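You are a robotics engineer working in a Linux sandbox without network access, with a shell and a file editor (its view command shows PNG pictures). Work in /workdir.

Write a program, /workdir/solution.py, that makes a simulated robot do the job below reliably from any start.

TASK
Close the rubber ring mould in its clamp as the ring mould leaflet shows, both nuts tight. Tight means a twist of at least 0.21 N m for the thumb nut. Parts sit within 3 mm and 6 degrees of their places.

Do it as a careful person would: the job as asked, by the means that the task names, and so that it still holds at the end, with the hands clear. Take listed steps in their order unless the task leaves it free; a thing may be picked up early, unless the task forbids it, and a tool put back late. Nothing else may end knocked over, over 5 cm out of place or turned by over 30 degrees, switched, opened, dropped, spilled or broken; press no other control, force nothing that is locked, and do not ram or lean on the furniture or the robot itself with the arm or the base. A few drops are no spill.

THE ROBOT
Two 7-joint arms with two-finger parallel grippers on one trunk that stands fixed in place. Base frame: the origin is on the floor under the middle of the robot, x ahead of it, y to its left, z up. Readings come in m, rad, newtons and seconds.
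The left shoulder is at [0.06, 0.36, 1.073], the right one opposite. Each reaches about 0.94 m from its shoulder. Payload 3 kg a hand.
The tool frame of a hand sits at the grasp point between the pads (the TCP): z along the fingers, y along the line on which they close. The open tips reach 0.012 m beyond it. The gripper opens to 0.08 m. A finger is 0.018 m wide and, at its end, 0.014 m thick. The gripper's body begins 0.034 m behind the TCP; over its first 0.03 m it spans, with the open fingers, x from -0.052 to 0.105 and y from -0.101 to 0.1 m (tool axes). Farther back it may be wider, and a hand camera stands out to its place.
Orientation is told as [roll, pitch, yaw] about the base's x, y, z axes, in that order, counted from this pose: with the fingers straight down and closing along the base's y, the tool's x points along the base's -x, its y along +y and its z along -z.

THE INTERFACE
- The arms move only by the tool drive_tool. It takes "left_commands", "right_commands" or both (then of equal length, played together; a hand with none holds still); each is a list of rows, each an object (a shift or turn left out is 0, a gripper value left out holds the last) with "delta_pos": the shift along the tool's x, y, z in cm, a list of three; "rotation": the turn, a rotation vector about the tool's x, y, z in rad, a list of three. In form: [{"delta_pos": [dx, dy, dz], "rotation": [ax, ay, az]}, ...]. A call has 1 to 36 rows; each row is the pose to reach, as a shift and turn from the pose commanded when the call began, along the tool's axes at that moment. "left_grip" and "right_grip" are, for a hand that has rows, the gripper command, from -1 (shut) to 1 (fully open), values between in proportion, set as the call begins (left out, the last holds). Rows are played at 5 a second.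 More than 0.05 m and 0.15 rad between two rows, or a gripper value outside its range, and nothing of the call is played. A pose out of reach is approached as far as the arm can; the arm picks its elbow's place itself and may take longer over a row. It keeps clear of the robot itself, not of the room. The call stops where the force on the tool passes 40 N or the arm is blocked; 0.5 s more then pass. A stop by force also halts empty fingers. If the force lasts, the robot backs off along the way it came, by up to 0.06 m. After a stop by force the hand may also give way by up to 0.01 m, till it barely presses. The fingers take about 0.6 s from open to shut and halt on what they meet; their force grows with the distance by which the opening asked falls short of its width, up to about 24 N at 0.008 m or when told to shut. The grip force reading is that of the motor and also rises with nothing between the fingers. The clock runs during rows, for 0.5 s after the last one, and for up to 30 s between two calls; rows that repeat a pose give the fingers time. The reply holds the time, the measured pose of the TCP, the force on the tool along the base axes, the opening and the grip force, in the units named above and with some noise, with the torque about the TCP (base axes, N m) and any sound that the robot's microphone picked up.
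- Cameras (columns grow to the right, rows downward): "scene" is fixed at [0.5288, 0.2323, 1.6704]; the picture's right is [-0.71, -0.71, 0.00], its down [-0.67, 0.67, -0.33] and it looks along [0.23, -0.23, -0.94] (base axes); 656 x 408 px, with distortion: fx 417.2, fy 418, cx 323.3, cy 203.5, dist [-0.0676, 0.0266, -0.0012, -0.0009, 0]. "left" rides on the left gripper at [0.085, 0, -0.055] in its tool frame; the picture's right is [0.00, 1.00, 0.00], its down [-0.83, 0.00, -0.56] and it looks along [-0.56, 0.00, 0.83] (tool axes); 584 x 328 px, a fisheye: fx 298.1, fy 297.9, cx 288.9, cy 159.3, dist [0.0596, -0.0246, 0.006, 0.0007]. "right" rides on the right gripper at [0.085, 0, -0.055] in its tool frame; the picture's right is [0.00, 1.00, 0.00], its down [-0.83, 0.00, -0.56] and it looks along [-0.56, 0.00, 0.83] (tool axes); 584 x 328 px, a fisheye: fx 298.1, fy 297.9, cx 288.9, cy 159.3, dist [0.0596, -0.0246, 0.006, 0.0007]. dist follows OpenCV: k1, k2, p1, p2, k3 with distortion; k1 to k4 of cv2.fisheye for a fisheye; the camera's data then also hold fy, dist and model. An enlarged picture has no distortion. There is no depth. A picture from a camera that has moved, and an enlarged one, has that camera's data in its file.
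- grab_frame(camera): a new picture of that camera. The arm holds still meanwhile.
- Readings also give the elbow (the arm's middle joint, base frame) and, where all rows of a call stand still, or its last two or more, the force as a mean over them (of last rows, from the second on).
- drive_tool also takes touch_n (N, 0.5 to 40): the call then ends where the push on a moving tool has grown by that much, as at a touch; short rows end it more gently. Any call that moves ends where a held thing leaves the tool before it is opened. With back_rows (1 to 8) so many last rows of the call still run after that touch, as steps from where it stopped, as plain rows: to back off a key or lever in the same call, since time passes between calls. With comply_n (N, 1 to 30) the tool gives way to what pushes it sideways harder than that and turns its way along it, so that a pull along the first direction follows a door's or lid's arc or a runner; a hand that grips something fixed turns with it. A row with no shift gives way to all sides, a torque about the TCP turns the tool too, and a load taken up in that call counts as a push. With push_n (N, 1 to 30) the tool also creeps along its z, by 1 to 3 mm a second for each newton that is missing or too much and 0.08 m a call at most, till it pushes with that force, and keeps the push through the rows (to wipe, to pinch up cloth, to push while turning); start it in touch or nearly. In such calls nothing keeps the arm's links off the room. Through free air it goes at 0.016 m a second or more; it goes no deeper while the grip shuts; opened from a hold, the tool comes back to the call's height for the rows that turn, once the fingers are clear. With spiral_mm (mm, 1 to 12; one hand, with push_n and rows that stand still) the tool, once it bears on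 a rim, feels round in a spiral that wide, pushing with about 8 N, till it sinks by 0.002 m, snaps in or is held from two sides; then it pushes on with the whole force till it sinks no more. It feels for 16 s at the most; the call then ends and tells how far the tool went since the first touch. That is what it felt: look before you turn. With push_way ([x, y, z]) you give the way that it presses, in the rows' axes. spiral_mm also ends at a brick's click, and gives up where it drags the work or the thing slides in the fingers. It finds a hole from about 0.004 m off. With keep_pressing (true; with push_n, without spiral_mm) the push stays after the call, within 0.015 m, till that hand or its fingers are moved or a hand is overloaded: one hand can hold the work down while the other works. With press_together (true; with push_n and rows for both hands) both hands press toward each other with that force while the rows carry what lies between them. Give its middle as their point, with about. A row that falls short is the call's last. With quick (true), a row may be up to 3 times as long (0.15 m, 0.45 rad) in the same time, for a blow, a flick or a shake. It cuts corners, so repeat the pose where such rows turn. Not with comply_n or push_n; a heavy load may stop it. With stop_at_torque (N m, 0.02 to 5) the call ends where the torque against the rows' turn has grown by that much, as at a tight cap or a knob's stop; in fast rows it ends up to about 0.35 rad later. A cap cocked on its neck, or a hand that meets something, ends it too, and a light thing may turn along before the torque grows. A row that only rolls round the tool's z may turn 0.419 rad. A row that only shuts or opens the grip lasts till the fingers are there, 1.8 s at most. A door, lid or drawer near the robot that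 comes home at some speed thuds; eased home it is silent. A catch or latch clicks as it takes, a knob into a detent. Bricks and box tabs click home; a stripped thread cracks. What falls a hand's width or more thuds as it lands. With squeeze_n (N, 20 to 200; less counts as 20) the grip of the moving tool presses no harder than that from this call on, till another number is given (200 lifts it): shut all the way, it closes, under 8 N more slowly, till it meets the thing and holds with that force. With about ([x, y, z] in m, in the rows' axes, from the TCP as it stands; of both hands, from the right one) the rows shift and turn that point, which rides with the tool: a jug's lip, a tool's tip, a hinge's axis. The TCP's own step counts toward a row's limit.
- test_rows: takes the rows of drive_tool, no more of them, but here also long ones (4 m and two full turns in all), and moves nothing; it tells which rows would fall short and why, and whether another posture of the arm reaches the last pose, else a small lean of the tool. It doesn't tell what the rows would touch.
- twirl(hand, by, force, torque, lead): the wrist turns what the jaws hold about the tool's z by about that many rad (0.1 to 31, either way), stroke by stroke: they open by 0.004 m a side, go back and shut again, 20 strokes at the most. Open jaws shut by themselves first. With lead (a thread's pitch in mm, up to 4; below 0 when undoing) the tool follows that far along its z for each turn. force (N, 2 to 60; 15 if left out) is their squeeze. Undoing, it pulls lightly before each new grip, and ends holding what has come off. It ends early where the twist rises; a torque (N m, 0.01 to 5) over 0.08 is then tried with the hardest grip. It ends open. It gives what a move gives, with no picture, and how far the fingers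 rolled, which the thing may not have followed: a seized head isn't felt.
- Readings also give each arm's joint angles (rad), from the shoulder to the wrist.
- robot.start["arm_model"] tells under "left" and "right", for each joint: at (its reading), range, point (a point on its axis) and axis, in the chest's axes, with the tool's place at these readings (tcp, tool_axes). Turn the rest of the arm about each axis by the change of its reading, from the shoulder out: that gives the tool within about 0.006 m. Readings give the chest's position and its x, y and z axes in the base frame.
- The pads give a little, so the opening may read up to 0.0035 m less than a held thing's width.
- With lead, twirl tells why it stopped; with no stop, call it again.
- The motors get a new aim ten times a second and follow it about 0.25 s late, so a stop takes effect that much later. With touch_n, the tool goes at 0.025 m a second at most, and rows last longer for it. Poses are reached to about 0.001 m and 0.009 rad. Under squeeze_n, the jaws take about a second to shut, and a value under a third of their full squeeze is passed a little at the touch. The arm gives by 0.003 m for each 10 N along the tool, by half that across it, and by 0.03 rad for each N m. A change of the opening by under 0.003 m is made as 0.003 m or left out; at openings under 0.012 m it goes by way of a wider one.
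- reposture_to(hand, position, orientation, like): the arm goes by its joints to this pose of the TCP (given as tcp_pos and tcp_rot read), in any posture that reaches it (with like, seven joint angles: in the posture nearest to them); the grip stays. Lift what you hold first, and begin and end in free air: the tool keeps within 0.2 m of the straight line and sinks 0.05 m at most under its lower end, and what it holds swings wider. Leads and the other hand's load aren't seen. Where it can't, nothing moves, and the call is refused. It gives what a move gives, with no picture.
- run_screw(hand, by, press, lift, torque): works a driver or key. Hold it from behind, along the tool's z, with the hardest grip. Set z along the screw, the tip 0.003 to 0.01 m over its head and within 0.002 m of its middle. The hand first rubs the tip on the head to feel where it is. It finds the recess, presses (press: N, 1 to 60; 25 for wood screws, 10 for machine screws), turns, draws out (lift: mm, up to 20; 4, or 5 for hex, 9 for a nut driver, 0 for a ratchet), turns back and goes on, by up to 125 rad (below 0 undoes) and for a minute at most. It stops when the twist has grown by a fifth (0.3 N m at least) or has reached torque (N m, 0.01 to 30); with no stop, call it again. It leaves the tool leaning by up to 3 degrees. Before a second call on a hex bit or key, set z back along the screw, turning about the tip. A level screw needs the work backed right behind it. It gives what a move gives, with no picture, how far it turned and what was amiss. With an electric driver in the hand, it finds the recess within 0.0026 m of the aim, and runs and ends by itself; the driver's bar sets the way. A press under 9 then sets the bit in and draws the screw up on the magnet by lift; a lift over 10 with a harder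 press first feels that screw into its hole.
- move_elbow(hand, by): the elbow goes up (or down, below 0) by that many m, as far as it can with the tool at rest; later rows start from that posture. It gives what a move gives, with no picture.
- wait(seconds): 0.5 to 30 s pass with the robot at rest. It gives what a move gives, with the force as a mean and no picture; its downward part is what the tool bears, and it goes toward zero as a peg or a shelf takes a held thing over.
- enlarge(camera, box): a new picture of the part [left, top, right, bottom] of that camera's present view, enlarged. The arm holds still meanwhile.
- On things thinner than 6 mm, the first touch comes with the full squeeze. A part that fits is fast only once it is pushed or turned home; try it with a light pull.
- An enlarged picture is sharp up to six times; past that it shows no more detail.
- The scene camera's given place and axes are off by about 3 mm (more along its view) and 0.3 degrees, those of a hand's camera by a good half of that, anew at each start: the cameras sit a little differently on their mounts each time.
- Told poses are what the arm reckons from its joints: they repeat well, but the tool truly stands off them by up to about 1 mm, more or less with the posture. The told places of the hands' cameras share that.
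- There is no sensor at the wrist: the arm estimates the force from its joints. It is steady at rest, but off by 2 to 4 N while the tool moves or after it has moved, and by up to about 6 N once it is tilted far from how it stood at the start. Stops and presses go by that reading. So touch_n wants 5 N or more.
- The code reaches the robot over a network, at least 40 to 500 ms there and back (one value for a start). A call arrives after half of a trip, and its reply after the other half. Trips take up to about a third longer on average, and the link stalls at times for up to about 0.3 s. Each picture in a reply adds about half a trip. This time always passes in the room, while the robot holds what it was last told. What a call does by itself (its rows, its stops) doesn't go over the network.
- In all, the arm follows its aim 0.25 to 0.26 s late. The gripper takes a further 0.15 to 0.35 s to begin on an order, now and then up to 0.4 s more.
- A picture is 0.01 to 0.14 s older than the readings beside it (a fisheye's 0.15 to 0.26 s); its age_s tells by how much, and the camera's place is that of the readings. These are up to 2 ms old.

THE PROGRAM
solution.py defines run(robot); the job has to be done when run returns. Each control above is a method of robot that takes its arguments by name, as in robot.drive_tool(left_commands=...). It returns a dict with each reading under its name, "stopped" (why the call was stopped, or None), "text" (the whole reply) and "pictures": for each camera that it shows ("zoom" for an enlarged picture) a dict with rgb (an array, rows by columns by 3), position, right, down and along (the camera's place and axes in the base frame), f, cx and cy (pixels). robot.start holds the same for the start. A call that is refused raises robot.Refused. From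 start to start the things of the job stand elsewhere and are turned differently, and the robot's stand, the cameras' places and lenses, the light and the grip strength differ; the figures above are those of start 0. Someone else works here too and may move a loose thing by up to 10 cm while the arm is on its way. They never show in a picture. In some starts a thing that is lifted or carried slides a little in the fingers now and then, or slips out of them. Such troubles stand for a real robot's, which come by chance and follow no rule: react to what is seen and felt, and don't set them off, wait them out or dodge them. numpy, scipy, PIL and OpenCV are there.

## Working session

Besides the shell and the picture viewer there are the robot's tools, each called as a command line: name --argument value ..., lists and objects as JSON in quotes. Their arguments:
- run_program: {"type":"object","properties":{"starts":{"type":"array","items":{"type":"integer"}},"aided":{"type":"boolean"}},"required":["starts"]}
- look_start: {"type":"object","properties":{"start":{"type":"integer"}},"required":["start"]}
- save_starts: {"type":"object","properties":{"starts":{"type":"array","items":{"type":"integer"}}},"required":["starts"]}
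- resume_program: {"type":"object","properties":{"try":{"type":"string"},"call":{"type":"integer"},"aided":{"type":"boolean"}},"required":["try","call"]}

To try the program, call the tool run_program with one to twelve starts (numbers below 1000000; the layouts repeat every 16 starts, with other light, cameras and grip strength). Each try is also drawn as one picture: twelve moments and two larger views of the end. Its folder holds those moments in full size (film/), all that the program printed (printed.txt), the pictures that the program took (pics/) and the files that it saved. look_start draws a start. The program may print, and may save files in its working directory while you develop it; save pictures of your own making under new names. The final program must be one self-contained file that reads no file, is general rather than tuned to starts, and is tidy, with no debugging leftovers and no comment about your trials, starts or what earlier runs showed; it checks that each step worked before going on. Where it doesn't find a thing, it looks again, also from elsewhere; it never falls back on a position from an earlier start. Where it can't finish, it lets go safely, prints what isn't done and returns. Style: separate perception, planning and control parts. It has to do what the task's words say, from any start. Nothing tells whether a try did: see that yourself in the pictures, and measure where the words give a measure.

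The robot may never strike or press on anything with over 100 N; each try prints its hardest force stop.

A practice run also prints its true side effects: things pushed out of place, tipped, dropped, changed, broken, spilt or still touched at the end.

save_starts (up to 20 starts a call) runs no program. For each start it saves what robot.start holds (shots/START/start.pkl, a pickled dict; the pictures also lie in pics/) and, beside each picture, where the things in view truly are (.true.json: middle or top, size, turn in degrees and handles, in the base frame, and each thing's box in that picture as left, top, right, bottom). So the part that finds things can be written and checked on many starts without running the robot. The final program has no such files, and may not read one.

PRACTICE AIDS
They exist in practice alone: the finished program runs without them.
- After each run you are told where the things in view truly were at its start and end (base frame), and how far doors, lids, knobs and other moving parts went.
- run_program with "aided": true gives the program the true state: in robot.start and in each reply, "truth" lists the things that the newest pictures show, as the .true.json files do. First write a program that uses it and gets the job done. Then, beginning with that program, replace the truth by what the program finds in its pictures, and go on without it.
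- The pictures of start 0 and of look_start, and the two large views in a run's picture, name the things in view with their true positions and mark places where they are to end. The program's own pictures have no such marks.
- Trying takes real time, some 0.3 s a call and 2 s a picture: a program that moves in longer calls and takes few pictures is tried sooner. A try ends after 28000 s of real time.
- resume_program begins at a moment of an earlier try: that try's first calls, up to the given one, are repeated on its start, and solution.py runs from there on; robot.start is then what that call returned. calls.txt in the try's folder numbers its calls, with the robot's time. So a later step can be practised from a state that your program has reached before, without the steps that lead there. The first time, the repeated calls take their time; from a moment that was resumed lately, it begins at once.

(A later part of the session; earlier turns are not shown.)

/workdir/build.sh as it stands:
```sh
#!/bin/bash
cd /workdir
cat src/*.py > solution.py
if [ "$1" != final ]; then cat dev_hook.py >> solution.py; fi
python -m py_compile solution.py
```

```bash
cd /workdir && sed -n 201,500p src/60_job.py; cat dev_hook.py
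```

```text
        self.find_again(thing, lean_of(thing.pose) < 0.05)

    def pick(self, hand, move):
        thing = move.thing
        self.come_down(hand, thing, self.look_before_touching(hand, thing, thing.pose @ move.grip, opening_for(move.shape)))
        load_pose = inverse(move.grip)
        load_pose[[0, 2], 3] = (inverse(hand.pose) @ thing.pose)[[0, 2], 3]
        hand.grip(move.shape, load_pose)
        self.scene.held, self.picked_at = thing, hand.pose

    def over(self, hand, place, height):
        """The tool's pose at which its load is so high above the place."""
        return raised(place.pose, height) @ inverse(hand.load_pose)

    def measure_load(self, hand, place):
        """Measure in one picture how the load sits in the fingers and where its place is."""
        solids = hand.load.padded(4 * MM)
        view = hand.look(corners_of((solids, hand.pose @ hand.load_pose), (solids, place.pose)))
        if not hand.refit_load(view, self.scene.bodies_near(place.pose[:3, 3])):
            raise Trouble(f"the {hand.load.name} has shifted in the fingers")
        if place.host and self.scene.mounted:
            self.scene.update_stack(view, IN_STACK, 2 * MM)

    def line_up(self, hand, place):
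        """Bring the load above where it enters its place, with a look at the clamp on the way."""
        hand.rise(15 * MM)
        if place.host:
            terrain = self.terrain()
            hand.travel(hand.viewpoints.of_stack(self.scene, self.over(hand, place, 0.0), terrain, hand.skin, hand.blockers), terrain)
            self.look_at_stack(hand)
        hand.travel(self.over(hand, place, place.entry + 15 * MM), self.terrain())
        if place.host or not hand.load.is_round:
            self.measure_load(hand, place)

    def gap_left(self, hand, place):
        return hand.load.gap_under(hand.pose @ hand.load_pose, place.pose)

    def is_home(self, hand, place):
        self.measure_load(hand, place)
        return self.gap_left(hand, place) < max(self.SEATED, place.loose_fit, place.push_fit)

    def pressed_home(self, hand, place, force, **options):
        hand.press(force, **options)
        return self.is_home(hand, place)

    def push_home(self, hand, place):
        """Lower the load into its place; where it catches, feel round for the way in or try a little to the side."""
        height = place.entry + self.STAND_OFF
        for shift in self.SIDE_STEPS:
            aside = replace(place, offset=place.offset @ flat_pose(*np.multiply(shift, MM)))
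            hand.feel_down(self.over(hand, aside, height), height + (-1 * MM if place.loose_fit else 4 * MM))
            if place.host is None or (place.loose_fit and self.is_home(hand, place)) or self.pressed_home(hand, place, 12.0):
                return
            if not hand.load.soft and self.pressed_home(hand, place, 14.0, spiral_mm=3):
                return
            if self.gap_left(hand, place) < place.entry - 1.2 * MM and self.pressed_home(hand, place, 22.0, wiggle=hand.load.soft * MM):
                return
            hand.rise(height + 6 * MM - self.gap_left(hand, place))
        raise Trouble(f"the {hand.load.name} does not go home")

    def hover_to_push(self, thing, spot):
        """Bring shut fingers above a spot of a mounted part; returns the hand and its pose with the tips on that spot."""
        side, tool = self.planner.push_at(thing, spot, self.working_side)
        hand = self.take_hand(side)
        hand.travel(raised(tool, HOVER), self.terrain(), 0.0)
        return hand, tool

    def press_from_above(self, thing, place, wiggle):
        """Push a part that stands in its seat fully home, drawing its top upright; returns the gap that is felt to be left."""
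        top, wanted = (transform(pose, UP * thing.shape.height) for pose in (thing.pose, place.pose))
        hand, tool = self.hover_to_push(thing, np.append(top[:2], wanted[2]))
        hand.feel_down(raised(tool, place.push_fit + 3 * MM), place.push_fit + 16 * MM, self.FIRM_PUSH, 1 * MM)
        if hand.pose[2, 3] - tool[2, 3] + self.PAD_GIVE > self.FULLY_SEATED:
            hand.press(self.FIRM_PUSH, wiggle, (wanted - top) * (1, 1, 0))
        gap = hand.pose[2, 3] - tool[2, 3] + self.PAD_GIVE
        hand.rise(HOVER)
        return gap

    def seat_firmly(self, thing, place):
        """Press the part in until it both feels and looks to be home."""
        for tolerance, wiggle in ((self.FULLY_SEATED, 1 * MM), (self.FULLY_SEATED, 2 * MM), (self.SEATED, 3 * MM)):
            felt_home = self.press_from_above(thing, place, wiggle) < tolerance
            self.check_in_place(thing, place, tolerance)
            if thing in self.scene.mounted:
                if felt_home:
                    return
                self.scene.mounted.remove(thing)

    def level_plate(self):
        """Push the plate, which has wedged on its studs, back down; where it hangs on, work it to and fro."""
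        scene, plate = self.scene, self.scene.plate
        high_side = 25 * MM * np.clip(plate.pose[2, 0] / 0.05, -1, 1)
        hand, tool = self.hover_to_push(plate, transform(scene.plate_seat, (high_side, 0.0, PLATE_HEIGHT)))
        height = PLATE.gap_under(plate.pose, scene.plate_seat) + self.STAND_OFF
        hand.feel_down(raised(tool, height), height - 1 * MM, self.DRAGGING_FORCE, 1.5 * MM)
        if hand.pose[2, 3] - tool[2, 3] > scene.PLATE_PLAY:
            hand.press(self.LIGHT_PUSH, 2.5 * MM, (scene.clamp.position - plate.position) * (1, 1, 0))
        hand.rise(HOVER)
        self.planner.note_failure(hand.side, [tool])
        plate.pose, self.nuts_tight = scene.plate_seat, False
        self.look_at_stack(hand)

    def let_go(self, hand, move, pose):
        hand.open_to(opening_for(move.shape))
        self.scene.put(move.thing, pose)
        self.scene.held = None
        hand.rise(HOVER)

    def slide(self, move):
        """Slide the clamp along the table; it may lag behind the fingers, so all is looked over afterwards."""
        hand, clamp = self.take_hand(move.side), move.thing
        self.pick(hand, move)
        grip, hand.load = inverse(clamp.pose) @ hand.pose, None
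        try:
            hand.follow([pose @ grip for pose in sweep(clamp.pose, move.place.pose)])
        finally:
            self.let_go(hand, move, levelled(hand.pose @ inverse(grip)))
        self.take_stock()

    def carry_out(self, move):
        hand, thing, place, was_level = self.take_hand(move.side), move.thing, move.place, lean_of(move.thing.pose) < 0.05
        self.pick(hand, move)
        self.line_up(hand, place)
        self.push_home(hand, place)
        self.let_go(hand, move, place.pose)
        if place.push_fit:
            self.seat_firmly(thing, place)
        elif place.host:
            self.check_in_place(thing, place, self.SEATED)
        else:
            self.find_again(thing, was_level)

    def find_again(self, thing, was_level):
        """Look for a thing that was left on the table, if it may have rolled or settled."""
        found = self.look_for_brass(thing.position, thing) if thing.shape.is_round else was_level
        if not (found or self.search_for(thing)):
            raise Lost(f"the {thing.name} is not where it was left")

    def check_in_place(self, thing, place, tolerance):
        """Make sure that a part has stayed in its place, if need be from a second viewpoint."""
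        hand = self.hands[self.working_side]
        if not self.scene.find_in_place(thing, place, self.look_at_stack(hand), tolerance):
            hand = self.bring_camera(place.pose[:3, 3]) or hand
            if not self.scene.find_in_place(thing, place, self.look_at_stack(hand), tolerance):
                raise Lost(f"the {thing.name} has not stayed in its place")

    # ---- the nuts ----

    def look_at_nut(self, nut):
        """Hover over a nut on its stud and measure it; returns the hand that is to turn it."""
        side, tool = self.planner.nut_grip(nut, self.working_side)
        hand = self.take_hand(side)
        hand.travel(raised(tool, HOVER), self.terrain(), NUT.width + 4 * FINGER_GAP)
        if not self.scene.update_nut(nut, self.look_at_stack(hand)):
            self.scene.mounted.remove(nut)
            raise Lost("a nut is not on its stud")
        return hand

    def turn_nut(self, hand, nut, travel, torque):
        """Turn the nut down by the travel at the most; returns whether the twist rose to the torque."""
        yaw = yaw_of(nut.pose) + np.pi / 12
        yaw += np.round(wrapped(yaw_of(hand.pose @ make_pose(axes=FINGERS_DOWN)) - yaw) / NUT.period) * NUT.period
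        self.come_down(hand, nut, flat_pose(*nut.position) @ grip_pose(NUT, yaw))
        height = hand.pose[2, 3]
        rose = hand.twirl(2 * np.pi * travel / THREAD_PITCH, torque)
        nut.pose = raised(nut.pose, min(max(hand.pose[2, 3] - height, -self.scene.play_under(nut)), 0.0))
        hand.rise(HOVER)
        return rose

    def run_down(self, nut):
        """Run the nut down to just above the plate, which it would tip if it bore on it alone; returns the hand over it."""
        for _ in range(4):
            hand = self.look_at_nut(nut)
            if self.scene.play_under(nut) < 2 * self.NUT_PLAY:
                return hand
            self.turn_nut(hand, nut, self.scene.play_under(nut) - self.NUT_PLAY, self.RUNNING_TORQUE)
        raise Trouble("a nut does not run down")

    def tighten(self, nut, torque):
        """Turn the nut until its twist reaches the torque or, where the fingers slip first, one that is still ample."""
        for asked in (torque, *[self.LEAST_TORQUE] * 3):
            hand = self.look_at_nut(nut)
            if self.turn_nut(hand, nut, max(self.scene.play_under(nut), 0.0) + self.NUT_PLAY, min(asked, torque)):
                return
        raise Trouble("a nut does not come tight")

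    def fasten(self):
        """Run both nuts down, then tighten them by turns so that the plate stays level."""
        first, second = self.scene.nuts
        self.run_down(second)
        hand = self.run_down(first)
        self.turn_nut(hand, first, self.scene.play_under(first) + 0.2 * MM, self.RUNNING_TORQUE)
        self.tighten(second, self.SNUG_TORQUE)
        for nut in (first, second) * 2:
            self.tighten(nut, self.FULL_TORQUE)
        self.look_at_nut(first)
        if max(map(self.scene.play_under, self.scene.nuts)) > self.NUT_PLAY:
            raise Trouble("a nut has jammed above the plate")
        self.nuts_tight = True

    # ---- the whole job ----

    def rise_clear(self, hand):
        hand.rise(max(self.scene.table + self.SAFE_HEIGHT + FINGER_TIP - hand.pose[2, 3], 0.0) + (30 * MM if hand.load else 5 * MM))

    def put_back(self, hand):
        """Take the load back to where it was picked up, high enough to pass over anything."""
        self.rise_clear(hand)
        hand.travel(raised(self.picked_at, HOVER + 25 * MM), self.terrain())
        hand.feel_down(hand.pose, HOVER + 35 * MM)

    def get_clear(self, put_back=True):
        """Put down what is held, and lift the open hands above all things."""
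        for hand in self.hands.values():
            if hand.load and put_back:
                self.put_back(hand)
            if hand.load or (self.scene.table and hand.pose[2, 3] < self.scene.table + self.SAFE_HEIGHT + FINGER_TIP):
                hand.open_to(min(hand.opening + 2 * FINGER_GAP, FULL_OPENING))
                self.rise_clear(hand)
        self.scene.held = None

    def take_stock(self):
        self.get_clear()
        self.survey()
        if not self.calibrated:
            self.calibrate_cameras()
        self.look_closer()

    def make_move(self, move):
        tools = move.tools
        try:
            (self.drag if isinstance(move, Drag) else self.slide if move.slides else self.carry_out)(move)
        except Outdated as change:
            print(f"Planning anew: {change}.")
        except Trouble:
            self.planner.note_failure(move.side, tools)
            move.thing.lost_at = self.hands[move.side].pose[:3, 3]
            raise

    def assemble(self):
        for _ in range(self.MOVES_ALLOWED):
            if self.scene.plate_is_wedged:
                self.level_plate()
            if all(nut in self.scene.mounted for nut in self.scene.nuts) and not self.nuts_tight:
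                self.fasten()
            if not self.left_to_do():
                return
            move = self.planner.clamp_move()
            if move is None and not self.label_known:
                self.read_label()
            self.make_move(move or self.planner.next_move())

    def withdraw(self):
        """Leave the table with empty hands."""
        for _ in range(3):
            with self.surviving():
                self.get_clear()
                for hand in self.hands.values():
                    self.park(hand)
                return
        for hand in self.hands.values():
            if hand.load:
                with self.surviving():
                    hand.feel_down(hand.pose, hand.pose[2, 3] - self.scene.table)
                    self.get_clear(put_back=False)

    @contextmanager
    def surviving(self):
        """Whatever goes wrong inside is reported, and the program goes on so as to get the hands clear."""
        try:
            yield
        except Exception as trouble:
            print(f"Set back: {trouble}.")

    def left_to_do(self):
        steps = [f"the {part.name} is not in its place" for part in self.scene.parts if part not in self.scene.mounted]
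        return steps + ([] if self.nuts_tight else ["the nuts are not tight"])

    def run(self):
        for _ in range(self.TROUBLES_ALLOWED):
            if self.left_to_do():
                with self.surviving():
                    self.take_stock()
                    self.assemble()
        self.withdraw()
        print(f"Not done: {'; '.join(self.left_to_do())}." if self.left_to_do() else "The mould is closed and both nuts are tight.")


def run(robot):
    Job(robot).run()


# ---------------- dev ----------------
import zlib, pickle, traceback, time, json
np.set_printoptions(precision=1, suppress=True, linewidth=200)
TN={'yellow mould half':'yellow mould half','pink mould half':'pink mould half','pressure plate':'pressure plate','clamp':'mould clamp','slim core':'slim brass core','stout core':'stout brass core','sprue bush':'brass sprue bush','thumb nut':'thumb nut'}
CAP=900
class Spy:
    def __init__(s,robot):
        s.r=robot;s.start=robot.start;s.Refused=robot.Refused;s.n=0;s.truth=robot.start.get('truth');s.t=0;s.log=open('log.txt','w')
    def __getattr__(s,name):
        f=getattr(s.r,name)
        def call(**k):
            if s.n>CAP: raise KeyboardInterrupt('cap')
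            r=f(**k);s.n+=1
            if r.get('truth'): s.truth=r['truth']
            s.t=r.get('time',s.t)
            if name!='enlarge':
                side=k.get('hand') or ('left' if 'left_commands' in k else 'right')
                opt={a:(round(b,2) if isinstance(b,float) else b) for a,b in k.items() if 'commands' not in a and a!='push_way'}
                g=lambda n:np.array(r.get(f'{side}_{n}',0))
                tail=' '.join(l for l in r['text'].split('\n') if not l.startswith(('left_','right_','chest','time','stops so far')) and 'joints allow' not in l)[:400].replace('the force on the tool changed by as much as was asked','TOUCH').split('; the commanded pose now')[0]
                s.say(f"  {name} {side[0]} n={len(k.get(side+'_commands',[]))} {opt} p={g('tcp_pos')*1e3} F={g('contact_force')} Mz={g('moment')[2] if g('moment').size>1 else 0:.2f} w={g('gripper_width')*1e3:.1f}/{g('grip_force'):.0f} j3={g('joint angles')[2]:.2f} j7={g('joint angles')[6]:.2f} ez={g('elbow')[2]:.2f} | {tail}")
            return r
        return call
    def say(s,x): s.log.write(f'{s.n:3d} {s.t:5.0f} {x}\n');s.log.flush()
def terr(spy,shape,pose):
    c=[t for t in (spy.truth or []) if t['name']==TN[shape.name]]
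    if not c: return ''
    mid=transform(pose,UP*(0.036 if shape.name=='clamp' else shape.height/2))
    t=min(c,key=lambda t:np.linalg.norm(np.array(t['centre'])-mid))
    return f"err={(mid-t['centre'])*1e3} {np.degrees(wrapped(yaw_of(pose)-np.radians(t['yaw']),2*np.pi if shape.name=='clamp' else shape.period)) if shape.period else 0:.1f}"
VIEWS=[];LAST=[None,None]
def install(spy):
    global fit_pose
    _fit=fit_pose
    def fit(views,shape,pose,leeway,others=(),*a,**k):
        p,s=_fit(views,shape,pose,leeway,others,*a,**k)
        if not QUIET: 
            spy.say(f"    fit {shape.name} v{len(views)} sup={s:.2f} d={pose_difference(p,pose)[:3]*1e3} r={np.degrees(pose_difference(p,pose)[3:])} {terr(spy,shape,p)}")
            v=views[-1]
            if LAST[0]!=spy.n: LAST[:]=spy.n,cv2.imencode('.jpg',v.rgb,[1,88])[1]
            VIEWS.append((spy.n,dict(n=spy.n,jpg=LAST[1],f=v.focal,c=v.centre,camera=v.camera,name=shape.name,p0=pose,p=p,s=s,
                px=v.project(transform(p,visible_edges(v,shape,p,others)[:,:3])).astype(np.float32)),shape,pose,p,s))
        return p,s
    fit_pose=fit
    def wrap(cls,name,quiet=False,show=lambda *a:''):
        f=getattr(cls,name)
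        def g(self,*a,**k):
            if quiet: QUIET.append(1)
            else: spy.say(f'{name} {show(*a)}')
            try: r=f(self,*a,**k)
            finally:
                if quiet: QUIET.pop()
            if quiet: spy.say(f'{name} -> {[t.name for t in r] if isinstance(r,list) else r}')
            return r
        setattr(cls,name,g)
    wrap(Scene,'survey',True);wrap(Scene,'label_share',True);wrap(Job,'calibrate',True)
    _ml=Job.measure_load
    def ml(self,hand,place):
        b=hand.pose@hand.load_pose;_ml(self,hand,place);a=hand.pose@hand.load_pose
        spy.say(f'    MEAS slid={pose_difference(a,b)[:3]*1e3} off={pose_difference(a,place.pose)[:3]*1e3} r={np.degrees(pose_difference(a,place.pose)[3:])}')
    Job.measure_load=ml
    _fp=Scene.find_in_place
    def fp(self,thing,place,view,tol):
        k=len(VIEWS);r=_fp(self,thing,place,view,tol)
        spy.say(f"    INPLACE {thing.name} {r} mounted={thing in self.mounted} {[(round(float(v[4][2,3]-place.pose[2,3])*1e3,1),round(float(np.degrees(lean_of(v[4])))),round(v[5],2)) for v in VIEWS[k:k+2]+VIEWS[-1:]]}");return r
    Scene.find_in_place=fp
    _id=Scene.identify
    def idf(self,view,spot,suspect):
        QUIET.append(1);r=_id(self,view,spot,suspect);QUIET.pop()
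        spy.say(f"    IDENT {suspect.name} {r} {[(t.name,t.position*1e3,round(np.degrees(lean_of(t.pose))),terr(spy,t.shape,t.pose)) for t in self.loose if t.shape.is_round and t.pose is not None]}");return r
    Scene.identify=idf
    _fa=Scene.find_astray
    def fa(self,thing,views,spot):
        QUIET.append(1);r=_fa(self,thing,views,spot);QUIET.pop()
        spy.say(f"    ASTRAY {thing.name} v{len(views)} spot={spot[:2]*1e3} {r} "+(f"mid={transform(thing.pose,UP*thing.shape.height/2)*1e3} lean={np.degrees(lean_of(thing.pose)):.0f} roll={np.degrees(np.arcsin(thing.pose[2,1])):.0f} {terr(spy,thing.shape,thing.pose)} " if r else '')+str([(t['centre'],t['tilt']) for t in (spy.truth or []) if t['name']==TN[thing.name]]))
        if r: fit_pose(views,thing.shape,thing.pose,ON_TABLE,self.bodies([thing]))
        return r
    Scene.find_astray=fa
    _st=Scene.set_table
    def st(self,z): spy.say(f'    TABLE {self.table*1e3:.1f} -> {z*1e3:.1f}');_st(self,z)
    Scene.set_table=st
    _sv=Job.surviving
    @contextmanager
    def sv(self):
        with _sv(self):
            try: yield
            except Trouble: raise
            except Exception:
                spy.say(traceback.format_exc());print('UNEXPECTED');raise
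    Job.surviving=sv
    _fm=fit_mount
    def fm(*a):
        r=_fm(*a);spy.say(f'    MOUNT {r[0][:3,3]*1e3} {np.degrees(rotation_vector(r[0]))*10} z={r[1][2,3]*1e3:.1f} sup={r[2]:.2f}');return r
    globals()['fit_mount']=fm
    _un=Scene.update_nut
    def un(self,nut,view):
        QUIET.append(1);ok=_un(self,nut,view);QUIET.pop()
        p,s=fit_pose([view],NUT,nut.pose,ON_STUD,self.bodies_near(nut.position,[nut]))
        spy.say(f"    NUT ok={ok} play={self.play_under(nut)*1e3:.2f} {[(t['name'][:5],t['foot_top_z'],t['tilt'],t['yaw']) for t in (spy.truth or []) if ('nut' in t['name'] or 'plate' in t['name']) and t['centre'][2]>.78]}")
        return ok
    Scene.update_nut=un
    wrap(Job,'carry_out',show=lambda m:f"{m.thing.name} {m.side} cost={m.cost:.1f} host={m.place.host and m.place.host.name} tilt={[round(np.pi-lean_of(t),2) for t in m.tools]}")
    for n in('drag','slide','press_from_above','line_up','push_home','let_go','read_label','run_down','fasten','put_back','tighten','withdraw'):
        if hasattr(Job,n): wrap(Job,n,show=lambda *a:' '.join(str(x) for x in a if isinstance(x,Exception)))
QUIET=[]
def dump():
    pickle.dump([v[1] for v in VIEWS],open('fits.pkl','wb'))
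STATES={};RESUME=None
def things(job): return [job.scene.clamp]+job.scene.parts
def checkpoint(job,spy,start):
    sc=job.scene;T=things(job)
    STATES[spy.n]=zlib.compress(pickle.dumps(dict(poses=[t.pose for t in T],lost=[t.lost_at for t in T],mounted=[T.index(t) for t in sc.mounted],table=sc.table,clutter=sc.clutter.astype(np.float16),bare=np.packbits(sc.bare),
        mounts={s:h.mount_error for s,h in job.hands.items()},flags={k:v for k,v in vars(job).items() if isinstance(v,(bool,str,int,float))},start=start)),1)
def restore(job,st,spy):
    sc=job.scene;T=things(job)
    for t,p in zip(T,st['poses']): t.pose=p
    for t,p in zip(T,st.get('lost',())): t.lost_at=p
    sc.mounted=[T[i] for i in st['mounted']];sc.table=st['table'];sc.clutter=st['clutter'].astype(np.float32)
    sc.bare=np.unpackbits(st['bare']).reshape(Grid.SHAPE)>0
    for s,h in job.hands.items(): h.mount_error=st['mounts'][s];h.reading=spy.r.start
    vars(job).update(st['flags']);job.calibrated=True
def run(robot):
    global print
    import zlib,base64
    spy=Spy(robot);install(spy)
    _print=print
    def print(*a):
        spy.say('PRINT '+' '.join(map(str,a)));_print(spy.n,*a)
    if RESUME:
        spy.n,st=pickle.loads(zlib.decompress(base64.b64decode(RESUME)));start=st['start']
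        spy.start=dict(start,pictures={s:dict(p,rgb=np.zeros((328,584,3),np.uint8)) for s,p in start['pictures'].items()})
    else:
        start={k:v for k,v in robot.start.items() if k not in('truth','pictures')}
        start['pictures']={s:{k:v for k,v in robot.start['pictures'][s].items() if k!='rgb'} for s in('left','right')}
    job=Job(spy)
    for name in('carry_out','slide','fasten','drag','run_down','tighten','take_stock','search_for'):
        def w(name=name,f=getattr(Job,name,None)):
            def g(self,*a,**k):
                self.scene.clutter is None or checkpoint(self,spy,start);return f(self,*a,**k)
            return g
        if hasattr(Job,name): setattr(Job,name,w())
    try:
        if RESUME:
            restore(job,st,spy)
            _s=Job.survey;_g=Job.get_clear
            def skip(self): Job.survey=_s;Job.get_clear=_g
            Job.survey=skip;Job.get_clear=lambda self:None
        if 'chaos' in globals(): chaos(job,spy)
        if 'experiment' in globals(): experiment(job,spy)
        else: job.run()
    except BaseException as e:
        spy.say(traceback.format_exc());print('EXC',repr(e))
        if job.scene.clutter is not None: checkpoint(job,spy,start)
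    dump();open('states.z','wb').write(zlib.compress(pickle.dumps(STATES),1))
```

```bash
cd /workdir && ./build.sh final && rm -rf /tmp/src_final1 && cp -r src /tmp/src_final1 && cp solution.py /tmp/solution_final1.py && (python -m pyflakes solution.py 2>/dev/null || true) && grep -n "open(\|truth\|pickle\|TODO\|start 0" solution.py; tail -5 solution.py; wc -l solution.py
```

```text
        print(f"Not done: {'; '.join(self.left_to_do())}." if self.left_to_do() else "The mould is closed and both nuts are tight.")


def run(robot):
    Job(robot).run()
2551 solution.py
```

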